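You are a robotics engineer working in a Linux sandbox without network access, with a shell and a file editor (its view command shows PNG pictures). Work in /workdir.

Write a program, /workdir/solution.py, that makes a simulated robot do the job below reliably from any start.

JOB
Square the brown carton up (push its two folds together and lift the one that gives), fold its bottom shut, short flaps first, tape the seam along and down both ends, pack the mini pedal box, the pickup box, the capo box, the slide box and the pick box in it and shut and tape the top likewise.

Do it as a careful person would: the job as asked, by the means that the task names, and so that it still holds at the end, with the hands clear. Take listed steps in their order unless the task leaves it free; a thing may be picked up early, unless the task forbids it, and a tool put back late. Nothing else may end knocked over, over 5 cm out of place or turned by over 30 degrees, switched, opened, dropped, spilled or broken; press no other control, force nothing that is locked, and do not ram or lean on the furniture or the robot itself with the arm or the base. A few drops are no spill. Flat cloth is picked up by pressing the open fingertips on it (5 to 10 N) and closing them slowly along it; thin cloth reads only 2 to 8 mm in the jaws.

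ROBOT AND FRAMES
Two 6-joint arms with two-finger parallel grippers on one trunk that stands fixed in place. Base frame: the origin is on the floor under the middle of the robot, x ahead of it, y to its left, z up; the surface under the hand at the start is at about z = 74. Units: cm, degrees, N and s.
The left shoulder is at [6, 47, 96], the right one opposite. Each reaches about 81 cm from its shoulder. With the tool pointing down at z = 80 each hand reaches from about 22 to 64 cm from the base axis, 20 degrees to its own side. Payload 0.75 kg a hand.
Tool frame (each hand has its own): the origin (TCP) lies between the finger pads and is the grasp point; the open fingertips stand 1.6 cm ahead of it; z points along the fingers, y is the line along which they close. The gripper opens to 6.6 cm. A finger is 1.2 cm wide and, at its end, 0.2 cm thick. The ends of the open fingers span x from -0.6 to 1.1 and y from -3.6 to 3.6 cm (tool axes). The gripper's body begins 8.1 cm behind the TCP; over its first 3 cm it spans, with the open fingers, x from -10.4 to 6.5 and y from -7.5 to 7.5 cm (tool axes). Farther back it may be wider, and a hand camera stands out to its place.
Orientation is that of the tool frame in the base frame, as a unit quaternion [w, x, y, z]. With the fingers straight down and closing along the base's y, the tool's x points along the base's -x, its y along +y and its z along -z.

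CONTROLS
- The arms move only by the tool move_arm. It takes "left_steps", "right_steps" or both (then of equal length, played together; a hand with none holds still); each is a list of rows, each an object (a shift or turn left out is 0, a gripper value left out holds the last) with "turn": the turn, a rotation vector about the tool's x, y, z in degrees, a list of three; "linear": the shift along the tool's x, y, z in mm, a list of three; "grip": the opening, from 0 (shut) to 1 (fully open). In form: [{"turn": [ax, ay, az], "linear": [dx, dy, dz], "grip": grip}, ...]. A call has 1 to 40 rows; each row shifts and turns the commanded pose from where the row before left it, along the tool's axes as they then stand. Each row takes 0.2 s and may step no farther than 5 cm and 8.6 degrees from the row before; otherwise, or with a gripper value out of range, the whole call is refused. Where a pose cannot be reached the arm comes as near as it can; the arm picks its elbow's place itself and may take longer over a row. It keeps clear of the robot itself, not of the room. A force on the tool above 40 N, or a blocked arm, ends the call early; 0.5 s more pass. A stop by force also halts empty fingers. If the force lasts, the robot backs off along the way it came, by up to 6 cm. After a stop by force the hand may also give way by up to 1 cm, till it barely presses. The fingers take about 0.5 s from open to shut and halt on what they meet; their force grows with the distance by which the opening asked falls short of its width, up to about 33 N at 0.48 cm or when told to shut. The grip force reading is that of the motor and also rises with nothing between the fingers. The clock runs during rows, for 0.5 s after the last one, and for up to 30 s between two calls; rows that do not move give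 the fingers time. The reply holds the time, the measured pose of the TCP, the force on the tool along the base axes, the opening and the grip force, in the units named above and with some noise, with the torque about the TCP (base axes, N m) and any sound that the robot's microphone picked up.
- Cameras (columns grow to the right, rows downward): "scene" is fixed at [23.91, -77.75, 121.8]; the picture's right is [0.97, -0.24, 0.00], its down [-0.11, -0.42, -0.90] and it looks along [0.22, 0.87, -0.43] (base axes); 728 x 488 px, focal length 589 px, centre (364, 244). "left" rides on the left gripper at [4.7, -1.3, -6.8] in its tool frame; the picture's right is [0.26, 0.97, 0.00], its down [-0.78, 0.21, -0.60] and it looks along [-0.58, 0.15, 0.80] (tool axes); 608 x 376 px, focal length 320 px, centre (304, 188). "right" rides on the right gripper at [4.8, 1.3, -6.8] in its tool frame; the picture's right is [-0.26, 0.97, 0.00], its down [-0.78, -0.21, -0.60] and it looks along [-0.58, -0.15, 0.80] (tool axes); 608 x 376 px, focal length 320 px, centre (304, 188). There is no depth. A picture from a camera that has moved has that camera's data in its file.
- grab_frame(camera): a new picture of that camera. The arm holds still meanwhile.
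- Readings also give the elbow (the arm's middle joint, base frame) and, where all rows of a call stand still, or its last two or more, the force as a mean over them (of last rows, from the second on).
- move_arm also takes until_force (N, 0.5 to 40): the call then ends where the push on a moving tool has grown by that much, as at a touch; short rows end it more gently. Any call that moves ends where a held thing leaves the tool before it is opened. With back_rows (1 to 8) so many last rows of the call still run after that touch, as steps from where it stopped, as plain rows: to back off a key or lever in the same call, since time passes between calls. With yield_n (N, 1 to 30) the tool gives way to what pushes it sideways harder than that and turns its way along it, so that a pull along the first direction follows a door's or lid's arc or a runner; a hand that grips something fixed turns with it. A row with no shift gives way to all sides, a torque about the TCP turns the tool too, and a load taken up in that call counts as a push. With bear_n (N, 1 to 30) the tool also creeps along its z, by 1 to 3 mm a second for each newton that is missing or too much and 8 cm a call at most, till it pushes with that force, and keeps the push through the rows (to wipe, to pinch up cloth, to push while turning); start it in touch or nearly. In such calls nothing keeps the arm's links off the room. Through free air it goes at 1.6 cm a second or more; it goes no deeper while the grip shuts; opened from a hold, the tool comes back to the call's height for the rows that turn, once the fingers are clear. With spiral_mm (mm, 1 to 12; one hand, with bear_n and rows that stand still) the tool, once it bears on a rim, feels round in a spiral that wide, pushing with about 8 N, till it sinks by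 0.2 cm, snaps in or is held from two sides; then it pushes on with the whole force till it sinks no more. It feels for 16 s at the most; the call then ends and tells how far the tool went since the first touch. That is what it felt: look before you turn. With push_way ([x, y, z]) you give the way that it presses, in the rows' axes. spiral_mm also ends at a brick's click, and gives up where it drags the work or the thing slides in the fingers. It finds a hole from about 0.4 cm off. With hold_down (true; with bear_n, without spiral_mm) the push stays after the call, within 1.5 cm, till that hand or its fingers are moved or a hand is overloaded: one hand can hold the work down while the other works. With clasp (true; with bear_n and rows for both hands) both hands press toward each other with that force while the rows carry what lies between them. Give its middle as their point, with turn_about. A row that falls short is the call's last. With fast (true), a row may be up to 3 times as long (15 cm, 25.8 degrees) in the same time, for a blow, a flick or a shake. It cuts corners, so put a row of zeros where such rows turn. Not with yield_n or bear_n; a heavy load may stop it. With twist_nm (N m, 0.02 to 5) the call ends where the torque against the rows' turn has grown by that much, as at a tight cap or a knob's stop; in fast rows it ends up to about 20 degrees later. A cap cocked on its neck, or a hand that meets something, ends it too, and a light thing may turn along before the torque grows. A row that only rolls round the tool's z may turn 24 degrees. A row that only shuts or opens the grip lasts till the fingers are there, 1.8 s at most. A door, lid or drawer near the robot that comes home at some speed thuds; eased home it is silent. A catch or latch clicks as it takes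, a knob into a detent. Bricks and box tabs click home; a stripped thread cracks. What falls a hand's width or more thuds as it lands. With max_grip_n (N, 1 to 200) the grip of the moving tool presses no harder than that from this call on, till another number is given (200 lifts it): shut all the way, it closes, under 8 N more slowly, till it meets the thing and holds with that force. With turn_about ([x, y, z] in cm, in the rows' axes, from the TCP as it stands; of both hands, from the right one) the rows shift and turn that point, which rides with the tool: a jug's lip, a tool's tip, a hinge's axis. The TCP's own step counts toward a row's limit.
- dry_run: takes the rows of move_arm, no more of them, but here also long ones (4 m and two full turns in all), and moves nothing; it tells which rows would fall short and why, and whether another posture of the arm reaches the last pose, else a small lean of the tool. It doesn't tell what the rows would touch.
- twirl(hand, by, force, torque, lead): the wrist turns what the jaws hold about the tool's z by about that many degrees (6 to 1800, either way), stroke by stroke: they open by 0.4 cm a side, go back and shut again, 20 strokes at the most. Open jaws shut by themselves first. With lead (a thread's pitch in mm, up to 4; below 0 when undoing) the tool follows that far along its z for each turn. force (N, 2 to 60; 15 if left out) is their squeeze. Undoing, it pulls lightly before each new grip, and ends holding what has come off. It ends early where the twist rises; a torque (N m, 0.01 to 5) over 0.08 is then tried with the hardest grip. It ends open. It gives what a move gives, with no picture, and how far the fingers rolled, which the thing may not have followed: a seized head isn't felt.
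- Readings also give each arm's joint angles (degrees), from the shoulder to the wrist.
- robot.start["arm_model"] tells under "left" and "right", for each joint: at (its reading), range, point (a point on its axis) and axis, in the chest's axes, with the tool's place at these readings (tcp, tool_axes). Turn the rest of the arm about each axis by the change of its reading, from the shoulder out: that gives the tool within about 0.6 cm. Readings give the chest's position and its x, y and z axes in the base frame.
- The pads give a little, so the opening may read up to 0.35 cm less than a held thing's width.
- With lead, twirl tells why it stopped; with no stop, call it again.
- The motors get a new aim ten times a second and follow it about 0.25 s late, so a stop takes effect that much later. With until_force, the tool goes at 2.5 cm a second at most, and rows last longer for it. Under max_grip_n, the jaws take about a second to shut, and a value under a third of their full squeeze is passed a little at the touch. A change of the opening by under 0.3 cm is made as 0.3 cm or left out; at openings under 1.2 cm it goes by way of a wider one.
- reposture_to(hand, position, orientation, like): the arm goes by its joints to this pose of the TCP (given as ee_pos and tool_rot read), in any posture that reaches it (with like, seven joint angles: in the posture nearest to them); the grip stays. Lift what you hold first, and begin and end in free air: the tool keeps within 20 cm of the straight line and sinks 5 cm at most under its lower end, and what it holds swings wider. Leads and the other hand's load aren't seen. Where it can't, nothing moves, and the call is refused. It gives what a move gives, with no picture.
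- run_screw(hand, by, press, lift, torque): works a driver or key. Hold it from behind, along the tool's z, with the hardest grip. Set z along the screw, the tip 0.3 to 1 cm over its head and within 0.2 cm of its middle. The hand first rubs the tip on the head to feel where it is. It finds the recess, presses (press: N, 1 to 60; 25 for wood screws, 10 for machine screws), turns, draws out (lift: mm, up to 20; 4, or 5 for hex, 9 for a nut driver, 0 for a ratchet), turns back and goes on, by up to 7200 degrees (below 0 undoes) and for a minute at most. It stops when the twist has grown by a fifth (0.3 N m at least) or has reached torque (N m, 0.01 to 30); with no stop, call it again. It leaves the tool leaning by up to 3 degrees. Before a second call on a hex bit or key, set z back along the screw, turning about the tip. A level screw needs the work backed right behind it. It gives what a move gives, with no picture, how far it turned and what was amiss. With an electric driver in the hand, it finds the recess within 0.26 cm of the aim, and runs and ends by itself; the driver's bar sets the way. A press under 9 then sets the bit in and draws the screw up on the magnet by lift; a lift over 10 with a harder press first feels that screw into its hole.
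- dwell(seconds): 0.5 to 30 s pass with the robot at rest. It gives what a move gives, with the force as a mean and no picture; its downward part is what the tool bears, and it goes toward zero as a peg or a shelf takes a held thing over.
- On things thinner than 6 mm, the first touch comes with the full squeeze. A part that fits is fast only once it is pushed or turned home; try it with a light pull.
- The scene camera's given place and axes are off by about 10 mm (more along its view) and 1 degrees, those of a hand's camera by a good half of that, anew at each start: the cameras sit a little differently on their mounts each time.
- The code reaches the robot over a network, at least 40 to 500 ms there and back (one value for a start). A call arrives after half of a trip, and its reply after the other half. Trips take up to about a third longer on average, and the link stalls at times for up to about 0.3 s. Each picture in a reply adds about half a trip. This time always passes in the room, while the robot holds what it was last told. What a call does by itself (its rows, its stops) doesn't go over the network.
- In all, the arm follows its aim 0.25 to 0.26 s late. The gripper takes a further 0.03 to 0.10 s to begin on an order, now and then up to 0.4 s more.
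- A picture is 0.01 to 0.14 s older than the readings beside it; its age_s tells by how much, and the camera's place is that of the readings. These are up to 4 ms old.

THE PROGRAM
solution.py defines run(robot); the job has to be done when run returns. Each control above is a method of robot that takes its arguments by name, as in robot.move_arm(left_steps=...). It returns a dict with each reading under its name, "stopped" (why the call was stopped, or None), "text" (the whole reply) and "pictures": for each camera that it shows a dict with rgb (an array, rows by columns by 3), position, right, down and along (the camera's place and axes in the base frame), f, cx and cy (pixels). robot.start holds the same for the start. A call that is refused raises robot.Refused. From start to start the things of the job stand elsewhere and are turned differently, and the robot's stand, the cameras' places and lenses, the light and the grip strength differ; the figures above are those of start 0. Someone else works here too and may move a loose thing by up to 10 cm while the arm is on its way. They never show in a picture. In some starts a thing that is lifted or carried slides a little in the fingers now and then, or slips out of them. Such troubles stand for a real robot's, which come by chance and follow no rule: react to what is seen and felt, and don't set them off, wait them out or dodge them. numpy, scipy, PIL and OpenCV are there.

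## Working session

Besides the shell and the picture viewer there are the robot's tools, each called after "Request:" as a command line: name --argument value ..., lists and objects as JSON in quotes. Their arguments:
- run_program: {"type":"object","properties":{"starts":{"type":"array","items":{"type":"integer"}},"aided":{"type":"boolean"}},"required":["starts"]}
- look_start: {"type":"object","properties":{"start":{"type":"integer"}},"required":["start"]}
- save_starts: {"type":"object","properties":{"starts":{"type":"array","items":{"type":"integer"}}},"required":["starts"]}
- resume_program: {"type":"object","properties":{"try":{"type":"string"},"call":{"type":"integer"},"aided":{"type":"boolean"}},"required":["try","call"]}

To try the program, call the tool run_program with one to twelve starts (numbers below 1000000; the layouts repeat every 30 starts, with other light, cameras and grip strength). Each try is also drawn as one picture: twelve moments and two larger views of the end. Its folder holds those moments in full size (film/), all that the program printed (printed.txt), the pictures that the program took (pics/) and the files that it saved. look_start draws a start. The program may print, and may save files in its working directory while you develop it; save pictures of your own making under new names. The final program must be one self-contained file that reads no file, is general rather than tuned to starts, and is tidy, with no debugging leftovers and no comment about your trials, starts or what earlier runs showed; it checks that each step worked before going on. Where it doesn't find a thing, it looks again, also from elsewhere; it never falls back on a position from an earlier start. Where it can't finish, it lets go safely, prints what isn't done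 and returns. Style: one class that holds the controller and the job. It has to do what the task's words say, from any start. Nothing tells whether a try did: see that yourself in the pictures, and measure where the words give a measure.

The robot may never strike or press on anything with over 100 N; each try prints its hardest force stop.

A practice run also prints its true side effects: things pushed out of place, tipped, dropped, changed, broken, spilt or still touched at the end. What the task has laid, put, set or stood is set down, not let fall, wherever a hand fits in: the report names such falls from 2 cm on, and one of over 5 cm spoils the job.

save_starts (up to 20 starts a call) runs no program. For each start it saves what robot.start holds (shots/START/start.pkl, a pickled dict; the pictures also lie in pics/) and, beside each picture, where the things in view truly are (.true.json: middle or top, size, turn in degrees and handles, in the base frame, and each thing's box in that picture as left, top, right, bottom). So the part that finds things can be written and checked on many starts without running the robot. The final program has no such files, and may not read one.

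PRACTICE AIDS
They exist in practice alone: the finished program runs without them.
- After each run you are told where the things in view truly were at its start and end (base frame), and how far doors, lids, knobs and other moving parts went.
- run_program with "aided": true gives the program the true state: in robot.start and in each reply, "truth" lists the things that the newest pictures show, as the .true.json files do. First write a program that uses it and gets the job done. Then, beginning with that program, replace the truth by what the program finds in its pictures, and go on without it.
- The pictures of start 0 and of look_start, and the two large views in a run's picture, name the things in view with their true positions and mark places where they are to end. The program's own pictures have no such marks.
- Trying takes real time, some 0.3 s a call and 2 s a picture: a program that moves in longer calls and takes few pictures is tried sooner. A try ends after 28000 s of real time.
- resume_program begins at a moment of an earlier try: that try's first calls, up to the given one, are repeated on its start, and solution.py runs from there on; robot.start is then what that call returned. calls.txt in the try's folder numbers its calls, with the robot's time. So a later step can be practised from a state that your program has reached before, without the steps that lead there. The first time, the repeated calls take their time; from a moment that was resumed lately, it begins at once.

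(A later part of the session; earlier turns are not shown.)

```bash
cd /workdir && ls -la src dev tmp | head -120 && wc -l src/*.py dev/*.py
```

```text
dev:
total 240
drwxr-xr-x  2 agent agent 4096 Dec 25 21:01 .
drwxr-xr-x 10 agent agent 4096 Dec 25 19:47 ..
-rw-r--r--  1 agent agent 4840 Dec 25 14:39 ba.py
-rw-r--r--  1 agent agent 6318 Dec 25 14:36 base.py
-rw-r--r--  1 agent agent  188 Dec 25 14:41 cal0.py
-rw-r--r--  1 agent agent 9497 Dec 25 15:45 dev2.py
-rw-r--r--  1 agent agent  933 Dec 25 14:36 e1.py
-rw-r--r--  1 agent agent 1225 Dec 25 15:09 e10.py
-rw-r--r--  1 agent agent 1280 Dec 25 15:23 e11.py
-rw-r--r--  1 agent agent 1501 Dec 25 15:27 e12.py
-rw-r--r--  1 agent agent 1684 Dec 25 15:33 e13.py
-rw-r--r--  1 agent agent 1247 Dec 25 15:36 e14.py
-rw-r--r--  1 agent agent  194 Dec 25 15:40 e15.py
-rw-r--r--  1 agent agent 1045 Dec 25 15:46 e16.py
-rw-r--r--  1 agent agent 1108 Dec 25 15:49 e17.py
-rw-r--r--  1 agent agent  877 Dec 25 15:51 e18.py
-rw-r--r--  1 agent agent 1460 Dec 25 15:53 e19.py
-rw-r--r--  1 agent agent  887 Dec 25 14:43 e2.py
-rw-r--r--  1 agent agent  996 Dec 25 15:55 e20.py
-rw-r--r--  1 agent agent 1175 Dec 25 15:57 e21.py
-rw-r--r--  1 agent agent  763 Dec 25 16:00 e22.py
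-rw-r--r--  1 agent agent 1184 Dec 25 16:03 e23.py
-rw-r--r--  1 agent agent  525 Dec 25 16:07 e24.py
-rw-r--r--  1 agent agent  826 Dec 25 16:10 e25.py
-rw-r--r--  1 agent agent  839 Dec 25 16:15 e26.py
-rw-r--r--  1 agent agent  760 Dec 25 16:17 e27.py
-rw-r--r--  1 agent agent 2826 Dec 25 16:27 e28.py
-rw-r--r--  1 agent agent 1909 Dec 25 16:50 e29.py
-rw-r--r--  1 agent agent 1160 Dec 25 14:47 e3.py
-rw-r--r--  1 agent agent  662 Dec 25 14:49 e4.py
-rw-r--r--  1 agent agent  783 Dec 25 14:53 e5.py
-rw-r--r--  1 agent agent  693 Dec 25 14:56 e6.py
-rw-r--r--  1 agent agent  427 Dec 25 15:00 e7.py
-rw-r--r--  1 agent agent 1117 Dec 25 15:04 e8.py
-rw-r--r--  1 agent agent  847 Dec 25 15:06 e9.py
-rw-r--r--  1 agent agent 7430 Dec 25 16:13 h.py
-rw-r--r--  1 agent agent 7668 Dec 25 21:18 harness.py
-rw-r--r--  1 agent agent  947 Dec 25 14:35 kin.py
-rw-r--r--  1 agent agent 1903 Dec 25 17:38 layouts.py
-rw-r--r--  1 agent agent 4670 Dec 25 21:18 mock.py
-rw-r--r--  1 agent agent 7355 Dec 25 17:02 old_control.py
-rw-r--r--  1 agent agent 4764 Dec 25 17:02 old_geom.py
-rw-r--r--  1 agent agent  717 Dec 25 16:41 s1.py
-rw-r--r--  1 agent agent 1131 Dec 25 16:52 s2.py
-rw-r--r--  1 agent agent 2516 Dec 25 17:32 truth.py
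-rw-r--r--  1 agent agent  264 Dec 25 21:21 x1.py
-rw-r--r--  1 agent agent 1706 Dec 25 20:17 x2.py
-rw-r--r--  1 agent agent 4225 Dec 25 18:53 x3.py
-rw-r--r--  1 agent agent  653 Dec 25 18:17 x4.py
-rw-r--r--  1 agent agent  540 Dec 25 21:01 x5.py

src:
total 136
drwxr-xr-x  2 agent agent  4096 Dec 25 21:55 .
drwxr-xr-x 10 agent agent  4096 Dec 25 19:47 ..
-rw-r--r--  1 agent agent 11305 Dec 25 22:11 a_geom.py
-rw-r--r--  1 agent agent  5291 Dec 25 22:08 b_things.py
-rw-r--r--  1 agent agent 11990 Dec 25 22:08 c_vision.py
-rw-r--r--  1 agent agent 15131 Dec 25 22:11 c_w_fit.py
-rw-r--r--  1 agent agent 20127 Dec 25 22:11 d_control.py
-rw-r--r--  1 agent agent 10435 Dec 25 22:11 e_look.py
-rw-r--r--  1 agent agent  8884 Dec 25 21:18 f_square.py
-rw-r--r--  1 agent agent 12964 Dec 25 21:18 g_carton.py
-rw-r--r--  1 agent agent  7464 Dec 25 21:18 h_tape.py
-rw-r--r--  1 agent agent  7095 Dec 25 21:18 i_pack.py
-rw-r--r--  1 agent agent  2483 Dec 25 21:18 y_steps.py

tmp:
total 4164
drwxr-xr-x  4 agent agent    4096 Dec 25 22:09 .
drwxr-xr-x 10 agent agent    4096 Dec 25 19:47 ..
-rw-r--r--  1 agent agent 1112901 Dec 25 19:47 a.png
-rw-r--r--  1 agent agent     623 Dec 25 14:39 a1.py
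-rw-r--r--  1 agent agent    1828 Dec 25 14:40 a2.py
-rw-r--r--  1 agent agent    1585 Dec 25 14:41 a3.py
-rw-r--r--  1 agent agent     346 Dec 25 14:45 a4.py
-rw-r--r--  1 agent agent     292 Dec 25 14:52 a5.py
-rw-r--r--  1 agent agent     348 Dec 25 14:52 a6.py
-rw-r--r--  1 agent agent     884 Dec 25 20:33 calls.py
-rw-r--r--  1 agent agent     709 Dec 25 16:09 crop.py
-rw-r--r--  1 agent agent    3379 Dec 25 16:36 des.py
-rw-r--r--  1 agent agent  933649 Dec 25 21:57 f1.pkl
-rw-r--r--  1 agent agent  622500 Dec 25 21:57 f2.pkl
-rw-r--r--  1 agent agent   25297 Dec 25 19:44 f_job_old.py
-rw-r--r--  1 agent agent    1409 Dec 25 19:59 flip.py
-rw-r--r--  1 agent agent    1339 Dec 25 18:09 fr.py
-rw-r--r--  1 agent agent     631 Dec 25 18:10 fr2.py
-rw-r--r--  1 agent agent    1417 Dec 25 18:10 fr3.py
-rw-r--r--  1 agent agent    1475 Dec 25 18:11 fr4.py
-rw-r--r--  1 agent agent    1376 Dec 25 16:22 g1.py
-rw-r--r--  1 agent agent     391 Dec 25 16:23 g2.py
-rw-r--r--  1 agent agent     815 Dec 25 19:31 gunov.py
-rw-r--r--  1 agent agent     970 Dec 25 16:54 hm.py
-rw-r--r--  1 agent agent     672 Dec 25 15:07 k1.py
-rw-r--r--  1 agent agent    2276 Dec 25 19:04 k2.py
-rw-r--r--  1 agent agent    1065 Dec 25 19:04 k3.py
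-rw-r--r--  1 agent agent    1916 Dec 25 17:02 lay.py
-rw-r--r--  1 agent agent    2779 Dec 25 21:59 ld.py
-rw-r--r--  1 agent agent    8710 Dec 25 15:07 lib.py
-rw-r--r--  1 agent agent     417 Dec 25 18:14 m1.py
-rw-r--r--  1 agent agent     245 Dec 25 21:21 m1.txt
-rw-r--r--  1 agent agent     263 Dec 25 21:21 m2.txt
-rw-r--r--  1 agent agent    1528 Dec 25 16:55 map.py
-rw-r--r--  1 agent agent    2415 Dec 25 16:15 mock.py
-rw-r--r--  1 agent agent     764 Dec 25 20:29 mock_all.txt
-rw-r--r--  1 agent agent     375 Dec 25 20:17 mv.py
-rw-r--r--  1 agent agent     470 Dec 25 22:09 o1.txt
-rw-r--r--  1 agent agent     535 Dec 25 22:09 o2.txt
-rw-r--r--  1 agent agent     470 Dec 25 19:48 ov.py
-rw-r--r--  1 agent agent     820 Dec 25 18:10 plot.py
-rw-r--r--  1 agent agent    1126 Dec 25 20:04 r1.txt
-rw-r--r--  1 agent agent    1110 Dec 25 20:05 r2.txt
-rw-r--r--  1 agent agent    1002 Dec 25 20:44 r4.py
-rw-r--r--  1 agent agent     631 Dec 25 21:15 r5.py
-rw-r--r--  1 agent agent    1040 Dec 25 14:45 rect.py
-rw-r--r--  1 agent agent    1250 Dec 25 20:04 region.py
-rw-r--r--  1 agent agent     278 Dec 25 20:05 region2.py
-rw-r--r--  1 agent agent     926 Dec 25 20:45 region3.py
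   301 src/a_geom.py
    98 src/b_things.py
   212 src/c_vision.py
   299 src/c_w_fit.py
   362 src/d_control.py
   182 src/e_look.py
   148 src/f_square.py
   213 src/g_carton.py
   125 src/h_tape.py
   123 src/i_pack.py
    41 src/y_steps.py
    77 dev/ba.py
   115 dev/base.py
     2 dev/cal0.py
   137 dev/dev2.py
    21 dev/e1.py
    19 dev/e10.py
    16 dev/e11.py
    21 dev/e12.py
    24 dev/e13.py
    15 dev/e14.py
     4 dev/e15.py
    20 dev/e16.py
    19 dev/e17.py
    15 dev/e18.py
    23 dev/e19.py
    11 dev/e2.py
    15 dev/e20.py
    18 dev/e21.py
    16 dev/e22.py
    18 dev/e23.py
     7 dev/e24.py
    10 dev/e25.py
     7 dev/e26.py
    11 dev/e27.py
    43 dev/e28.py
    30 dev/e29.py
    19 dev/e3.py
    12 dev/e4.py
    10 dev/e5.py
    11 dev/e6.py
    11 dev/e7.py
    17 dev/e8.py
    20 dev/e9.py
   108 dev/h.py
    99 dev/harness.py
    20 dev/kin.py
    27 dev/layouts.py
    62 dev/mock.py
   142 dev/old_control.py
   163 dev/old_geom.py
    15 dev/s1.py
    16 dev/s2.py
    43 dev/truth.py
     5 dev/x1.py
    27 dev/x2.py
    51 dev/x3.py
    10 dev/x4.py
    13 dev/x5.py
  3719 total
```

```bash
cd /workdir && cat src/a_geom.py src/b_things.py
```

```text
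"""Squares a flat carton, tapes its bottom, packs five boxes in it and tapes it shut.

Units are cm, degrees, N and s. A frame is a 4 x 4 matrix, given in the base frame unless
said otherwise. Most functions take stacks of frames, so that many candidate motions can
be judged at once. A solid is a list of blocks, each a frame with its three half sizes.
"""
import itertools
import re
from contextlib import suppress
from functools import cache, partial
from types import SimpleNamespace

import cv2
import numpy as np
from scipy.optimize import minimize
from scipy.spatial.transform import Rotation

HANDS = ('left', 'right')
OTHER = {'left': 'right', 'right': 'left'}
TABLE = 74.0


class Trouble(Exception):
    """A step did not work."""


class NoRoom(Trouble):
    """A step cannot be done as things stand."""


# ---------------------------------------------------------------- geometry

def vec(*values):
    return np.array(values, float)


def norm(v):
    return np.linalg.norm(v, axis=-1)


def unit(v):
    return v / norm(v)[..., None]


def sin(degrees):
    return np.sin(np.radians(degrees))


def cos(degrees):
    return np.cos(np.radians(degrees))


def atan(y, x):
    return np.degrees(np.arctan2(y, x))


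def wrap(degrees, period=360):
    return (degrees + period / 2) % period - period / 2


def grid(*ranges):
    """All combinations of the values, as columns that broadcast against a row of waypoints."""
    return [values.reshape(-1, 1).astype(float) for values in np.meshgrid(*ranges, indexing='ij')]


def shift(x=0.0, y=0.0, z=0.0):
    offset = np.stack(np.broadcast_arrays(x, y, z), -1)
    frame = np.zeros(offset.shape[:-1] + (4, 4)) + np.eye(4)
    frame[..., :3, 3] = offset
    return frame


def turn(axis, degrees):
    i, j = {'x': (1, 2), 'y': (2, 0), 'z': (0, 1)}[axis]
    frame = np.zeros(np.shape(degrees) + (4, 4)) + np.eye(4)
    frame[..., i, i] = frame[..., j, j] = cos(degrees)
    frame[..., j, i] = sin(degrees)
    frame[..., i, j] = -frame[..., j, i]
    return frame


def stand(x, y, z, yaw):
    return shift(x, y, z) @ turn('z', yaw)


def lean(toward, degrees):
    """A tool that points down and leans its tips along the bearing `toward`.

    Its jaws close across that bearing, and its camera is on the low side.
    """
    return turn('z', toward) @ turn('y', 180 - np.asarray(degrees))


def origin(frame):
    return frame[..., :3, 3]


def yaw_of(frame):
    return atan(frame[..., 1, 0], frame[..., 0, 0])


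def invert(frame):
    back = np.zeros_like(frame)
    back[..., :3, :3] = np.swapaxes(frame[..., :3, :3], -1, -2)
    back[..., :3, 3:] = -back[..., :3, :3] @ frame[..., :3, 3:]
    back[..., 3, 3] = 1
    return back


def apply(frame, points):
    return points @ np.swapaxes(frame[..., :3, :3], -1, -2) + frame[..., None, :3, 3]


def step_frame(step):
    """The frame of a shift and a rotation vector, six numbers in all."""
    frame = shift(*step[:3])
    frame[:3, :3] = Rotation.from_rotvec(step[3:], degrees=True).as_matrix()
    return frame


def step_between(a, b):
    """The shift and the rotation vector from a to b, in the axes of a."""
    change = invert(a) @ b
    return np.r_[origin(change), Rotation.from_matrix(change[:3, :3]).as_rotvec(degrees=True)]


def part_way(path, share):
    """The frame at a share of the way along a path."""
    leg = min(int(share * (len(path) - 1)), len(path) - 2)
    return path[leg] @ step_frame(step_between(path[leg], path[leg + 1]) * (share * (len(path) - 1) - leg))


def glide(start, goal, share):
    """A level frame at a share of the way from one to another."""
    x, y, z = (start[..., k, 3] + (goal[..., k, 3] - start[..., k, 3]) * share for k in range(3))
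    return stand(x, y, z, yaw_of(start) + wrap(yaw_of(goal) - yaw_of(start)) * share)


def ramp(*values, count=5):
    """Evenly spaced values from each of the given ones to the next."""
    return np.interp(np.arange((len(values) - 1) * count + 1) / count, np.arange(len(values)), values)


def join(*paths):
    """Paths, or stacks of candidate paths, one after the other."""
    paths = [path if path.ndim > 2 else path[None] for path in paths]
    stack = np.broadcast_shapes(*[path.shape[:-3] for path in paths])
    return np.concatenate([np.broadcast_to(path, stack + path.shape[-3:]) for path in paths], -3)


def block(frame, *size):
    return frame, vec(*size) / 2


def ring(frame, radius, count):
    """A circle on a frame's x-y plane, made of blocks that are mere lines."""
    return [block(frame @ turn('z', 360 * k / count) @ shift(radius * (2 + cos(180 / count)) / 3), 0, 2 * radius * sin(180 / count), 0)
            for k in range(count)]


def moved(frame, solid):
    return [(frame @ part, half) for part, half in solid]


def distance(points, solid):
    """How far the points are from a solid; below zero inside it."""
    nearest = np.full(points.shape[:-1], 99.0)
    for frame, half in solid:
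        out = np.abs(apply(invert(frame), points)) - half
        x, y, z = out[..., 0], out[..., 1], out[..., 2]
        gap = np.sqrt(np.maximum(x, 0) ** 2 + np.maximum(y, 0) ** 2 + np.maximum(z, 0) ** 2)
        nearest = np.minimum(nearest, gap + np.minimum(np.maximum(np.maximum(x, y), z), 0))
    return nearest


def outline(solid, spacing=2.5):
    """Points along the edges of a solid."""
    points = []
    for frame, half in solid:
        shares = np.array(list(itertools.product(*[np.linspace(-1, 1, int(2 * h / spacing) + 2) for h in half])))
        points.append(apply(frame, shares[(np.abs(shares) == 1).sum(1) >= 2] * half))
    return np.vstack(points)


# ---------------------------------------------------------------- the arms

SHOULDER = {'left': vec(6, 47, 96), 'right': vec(6, -47, 96)}
JOINT_SIGN = {'left': vec(-1, 1, 1, -1, 1, -1), 'right': np.ones(6)}
UPPER_ARM, FOREARM, HAND = vec(5.95, 0, 30), 30.0, 19.97
# The wrist is kept bent one way, so that no move runs through its singular posture.
JOINT_LOW = vec(-174, -103, 3, -174, 10, -174.5)
JOINT_HIGH = vec(174, 69, 177, 174, 122, 174.5)
# In N m for each degree.
STIFFNESS = vec(2.65, 2.65, 3.5, 1.25, 1.4, 1.0)
OPEN = 6.6
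# The tool's frame, seen from the middle of the fingertips.
TIPS = shift(-0.25, 0, -1.6)
TIP_CORNERS = np.array([(x, y, 0) for x in (-0.6, 0.6) for y in (-0.2, 0.2)])
PLATFORM = [block(shift(-1.5, 0, 64.8), 40, 200, 40)]

# Balls (x, y, z, radius) that fill a finger, from its face outward, and the rest of the left hand.
FINGER_BALLS = np.array(
    [(x, y, z, r) for xs, y, z, r in [((-0.2, 0.7), 0.15, 1.35, 0.25), ((-0.4, 0.75), 0.38, 0.5, 0.4),
                                      ((-0.65, 0.85), 0.67, -0.6, 0.65), ((-0.95, 0.95), 1.0, -2, 0.95),
                                      ((-1.7, 0, 1.3), 1.35, -4.2, 1.3), ((-1, 1), 1.4, -6.4, 1.35)] for x in xs])
PALM_BALLS = np.array(
    [(x, y, -9.2, 1.25) for x in (-1.8, 1.4) for y in np.linspace(-6.4, 6.4, 8)]
    + [(x, y, z, r) for x, z, r in [(-1.2, -11.7, 2.2), (-5.3, -12.4, 1.2), (-8, -12.2, 1.6), (-10.2, -11.3, 1.6)]
       for y in (-1, 1)]
    + [(4.9, -1.9, -8.6, 1.4), (4.9, -0.7, -8.6, 1.4)] + [(0, 0, z, 3.8) for z in (-15.5, -18, -20)])


def arm_frames(hand, q):
    """The frames of the elbow and of the tool at these joint angles."""
    q = np.moveaxis(q, -1, 0)
    elbow = stand(*SHOULDER[hand], q[0]) @ turn('y', q[1]) @ shift(*UPPER_ARM) @ turn('y', q[2])
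    return elbow, elbow @ stand(0, 0, FOREARM, q[3]) @ turn('y', q[4]) @ stand(0, 0, HAND, q[5])


def forward(hand, q):
    return arm_frames(hand, q)[1]


def wrist_of(tool):
    return origin(tool) - tool[..., :3, 2] * HAND


def inverse(hand, tool):
    """The joint angles for a frame of the tool; those of a stretched arm where it is out of reach."""
    x, y, z = np.moveaxis(wrist_of(tool) - SHOULDER[hand], -1, 0)
    out, upper, crank = np.hypot(x, y), norm(UPPER_ARM), atan(UPPER_ARM[0], UPPER_ARM[2])
    bend = np.degrees(np.arccos(np.clip((out ** 2 + z ** 2 - upper ** 2 - FOREARM ** 2) / (2 * upper * FOREARM), -1, 1)))
    base, lift = atan(y, x), atan(out, z) - atan(FOREARM * sin(bend), upper + FOREARM * cos(bend)) - crank
    m = turn('y', -lift - bend - crank) @ turn('z', -base) @ tool
    return np.stack([base, lift, bend + crank, atan(m[..., 1, 2], m[..., 0, 2]),
                     atan(np.hypot(m[..., 0, 2], m[..., 1, 2]), m[..., 2, 2]), atan(m[..., 2, 1], -m[..., 2, 0])], -1)


def lag(q, drive):
    """How far the soft joints stay behind their aims: through friction against the way they are driven, and by sagging."""
    forearm = sin(q[1] + q[2])
    load = sin(q[1] + 11) + 0.67 * forearm
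    return drive * vec(0.14, 0.53 + 0.43 * abs(load), 0.43, 0.15, 0.25, 0.15) - vec(0, 1.13 * load, 0.42 * forearm, 0, 0, 0)


def pressing(hand, tools, points, forces):
    """The frames to aim at so that the soft arm, held at `tools`, pushes with `forces` at the frames `points`."""
    q = inverse(hand, tools)
    nudged = forward(hand, q[..., None, :] + np.eye(6)) @ (invert(tools) @ points)[..., None, :, :]
    torques = ((origin(nudged) - origin(points)[..., None, :]) * forces[..., None, :]).sum(-1) * np.degrees(0.01)
    return forward(hand, q + torques / STIFFNESS)


def slack(hand, paths):
    """How far paths stay from the limits of the arm, in cm; five degrees count as one."""
    q = inverse(hand, paths)
    limits = np.minimum(q - JOINT_LOW, JOINT_HIGH - q).min(-1) / 5
    reach = 60.4 - norm(wrist_of(paths) - SHOULDER[hand])
    jumps = np.abs(np.diff(q, axis=-2)).max((-1, -2), initial=0) > 150
    # The housing on the back of the hand can meet the forearm.
    toward_arm = -0.76 * sin(q[..., 4]) * cos(q[..., 5]) - 0.65 * cos(q[..., 4])
    housing = 13.4 * np.sqrt(1 - np.clip(toward_arm, 0, 1) ** 2) - 6
    return np.minimum(np.minimum(limits, reach), housing).min(-1) - 20 * jumps


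def hand_balls(hand, opening):
    """The balls of a hand in the tool's frame. Those of the fingertips come first."""
    finger = FINGER_BALLS + vec(0, opening / 2, 0, 0)
    fingers = np.stack([finger, finger * vec(1, -1, 1, 1)], 1).reshape(-1, 4)
    return np.vstack([fingers, PALM_BALLS * vec(1, 1 if hand == 'left' else -1, 1, 1)])


def arm_balls(hand, q, balls):
    """The centres and radii of the balls of a hand, and of more balls along its arm."""
    elbow, tool = arm_frames(hand, q)
    elbow, shares = origin(elbow)[..., None, :], np.linspace(0, 1, 7)[:-1, None]
    links = [elbow + (end - elbow) * shares for end in (wrist_of(tool)[..., None, :], SHOULDER[hand])]
    return np.concatenate([apply(tool, balls[:, :3])] + links, -2), np.r_[balls[:, 3], [3.8] * 6, [4.5] * 6]


def read_tool(hand, reading):
    w, x, y, z = reading[hand + '_tool_rot']
    frame = shift(*reading[hand + '_ee_pos'])
    frame[:3, :3] = Rotation.from_quat([x, y, z, w]).as_matrix()
    return frame


def read_joints(hand, reading):
    return vec(*reading[hand + '_joint angles'])[[0, 1, 3, 4, 5, 6]] * JOINT_SIGN[hand]


def read_camera(picture):
    u, _, vt = np.linalg.svd(np.column_stack([picture['right'], picture['down'], picture['along']]))
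    frame = shift(*picture['position'])
    frame[:3, :3] = u @ vt
    return frame


# Where each arm waits, clear of the work.
REST = {hand: inverse(hand, shift(34, 38 * side, 108) @ lean(0, 0)) for hand, side in zip(HANDS, (1, -1))}


# ---------------------------------------------------------------- the things

# Each box's size, its colour, and its spot in the carton: along, across and above the floor.
BOXES = {
    'pickup box': SimpleNamespace(size=vec(9.2, 4.6, 3.2), colour=(175, 22, 0.3), spot=(6, -2.2, 0)),
    'slide box': SimpleNamespace(size=vec(7, 3.2, 3.2), colour=(3, 10, 0.52), spot=(-6, -2.4, 0)),
    'mini pedal box': SimpleNamespace(size=vec(10.2, 5.2, 4.4), colour=(24, 10, 0.66), spot=(-0.35, -1.9, 0)),
    'capo box': SimpleNamespace(size=vec(8, 3.8, 2.4), colour=(277, 25, 0.24), spot=(0, -1.9, 4.4)),
    'pick box': SimpleNamespace(size=vec(5.8, 3.6, 2), colour=(50, 9, 0.58), spot=(0, -1.9, 6.8))}
TRAY_FLOOR, TRAY_BLUE = TABLE + 0.4, (212, 25, 0.2)
TRAY = [block(shift(0, 0, 0.2), 32, 19, 0.4)] + [
    part for side in (1, -1) for part in (block(shift(15.7 * side, 0, 0.6), 0.6, 19, 1.2),
                                          block(shift(0, 9.2 * side, 0.6), 32, 0.6, 1.2))]
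# The leaflet, from the middle of its foot: the sheet that leans back, the space under it, and the sheet's edges.
SHEET = turn('y', -60) @ shift(15.2)
LEAFLET = [block(SHEET @ shift(0, 0, -4), 31.4, 43, 8), block(shift(13, 0, 5), 12, 43, 10)]
LEAFLET_EDGES = [block(SHEET, 30.4, 42, 0)]

# The tape gun lies on its side: x runs from the handle to the roller, and the roll is on the side of y.
GUN_MIDDLE = TABLE + 2.9
GUN_HANDLE = [block(shift(-9, -1.6, 0), 12.8, 2.2, 3.2)]
GUN_HEAD = [block(stand(3.4, 0.9, 0, yaw), 10.6, 4.4, 5.8) for yaw in (0, 45, 90, 135)] + [
    block(shift(11.5, -3.8, 0), 7.2, 4.8, 5.8)]
ROLLER, ROLLER_RADIUS = shift(14, -5.05, 0), 1.2
# What the pictures show of it: the edges of the handle, the roll, its hub and the roller; and where it is red.
GUN_EDGES = ([block(shift(-9.05, -1.65, 0), 12.7, 2.1, 3)] + ring(shift(3.4, 0.9, 2.4), 5.4, 28)
             + ring(shift(3.4, 0.9, 2.4), 3.8, 20) + ring(ROLLER @ shift(0, 0, 2.5), ROLLER_RADIUS, 8))
GUN_RED, RED = GUN_HANDLE + [block(stand(3.4, 0.9, 0, yaw), 6.8, 3, 1) for yaw in (0, 45, 90, 135)], (2, 13, 0.25)
# Lifted by its handle, the gun turns in the fingers till the handle meets the hand.
GUN_DROOP = 56

# The carton's frame lies in the middle of its tube, with x along the long walls and z toward the
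# upper flaps. The walls count counterclockwise from the long one on the side of -y.
CARD, FLAP = 0.36, 8.1
HALF_LENGTH, HALF_WIDTH = 11.0, 8.0
WALL_WIDTH, HINGE_HEIGHT = (2 * HALF_LENGTH, 2 * HALF_WIDTH) * 2, (5.05, 4.7) * 2
ON_FLAPS, ON_BOTTOM = TABLE + 5.05 + FLAP, TABLE + 5.05 + CARD / 2
# The x, y and yaw that are best for taping, and for packing.
TAPING, PACKING = (37, -14, -40), (36, -26, 12)
# The roller's way over the carton, in outline: along the seam, above it, and the gun's pitch.
SEAM = vec(18, 15, 5, -4, -13.5, -12.5, -16.5, -18.5), vec(1, -5.5, 1, 1, -1.5, -5.5, -5.5, 5), vec(102, 102, 92, 65, 33, 30, 62, 65)


def box_solid(name):
    return [block(np.eye(4), *BOXES[name].size)]


def gun_grip(slant, skew=0):
    """The tool's frame on the gun's handle."""
    return shift(-5, -1.6, 0.3) @ lean(skew, slant) @ turn('z', 180)


def seam_tools(carton_frame, gun_in_hand, along, above, pitch):
    """The tool's frames that bring the roller to places along the seam, reckoned from the shut flaps' face."""
    roller = carton_frame @ shift(along, 0, HINGE_HEIGHT[0] + CARD / 2 + above) @ turn('y', pitch) @ turn('x', 90)
    return roller @ invert(ROLLER) @ invert(gun_in_hand)


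def new_carton(frame, shear=90.0, upper=(0, 0, 0, 0), lower=(0, 0, 0, 0)):
    """A carton whose walls meet at the angle `shear`, with its flaps folded in by the given angles."""
    return SimpleNamespace(frame=frame, shear=shear, upper=list(upper), lower=list(lower))


def changed(thing, **changes):
    return SimpleNamespace(**{**vars(thing), **changes})


def lying_carton(ground, shear):
    """The carton on its front wall, whose middle is the origin of `ground`."""
    return new_carton(ground @ turn('x', 90) @ shift(HALF_WIDTH * cos(shear), CARD + HALF_WIDTH * sin(shear)), shear)


def ground_of(carton):
    return carton.frame @ invert(lying_carton(np.eye(4), carton.shear).frame)


def wall_frame(carton, k):
    """The middle of a wall, with y pointing inward."""
    across = shift(HALF_LENGTH) @ turn('z', carton.shear) if k % 2 else shift(
        -HALF_WIDTH * cos(carton.shear), -HALF_WIDTH * sin(carton.shear))
    return carton.frame @ turn('z', 180 * (k // 2)) @ across @ shift(0, -CARD / 2)


def flap_frame(carton, k, angle, lower=False):
    """The hinge of a flap, with z along the flap and y to its inner side."""
    return wall_frame(carton, k) @ turn('y', 180 * lower) @ shift(0, 0, HINGE_HEIGHT[k]) @ turn('x', -np.asarray(angle))


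def flap_block(carton, k, angle, lower=False):
    return block(flap_frame(carton, k, angle, lower) @ shift(0, 0, FLAP / 2), WALL_WIDTH[k] - 0.6, CARD, FLAP)


def carton_solid(carton, without=()):
    """The walls and the flaps, but for the upper flaps that are named."""
    return ([block(wall_frame(carton, k), WALL_WIDTH[k], CARD, 2 * HINGE_HEIGHT[k]) for k in range(4)]
            + [flap_block(carton, k, carton.lower[k], True) for k in range(4)]
            + [flap_block(carton, k, carton.upper[k]) for k in range(4) if k not in without])
```

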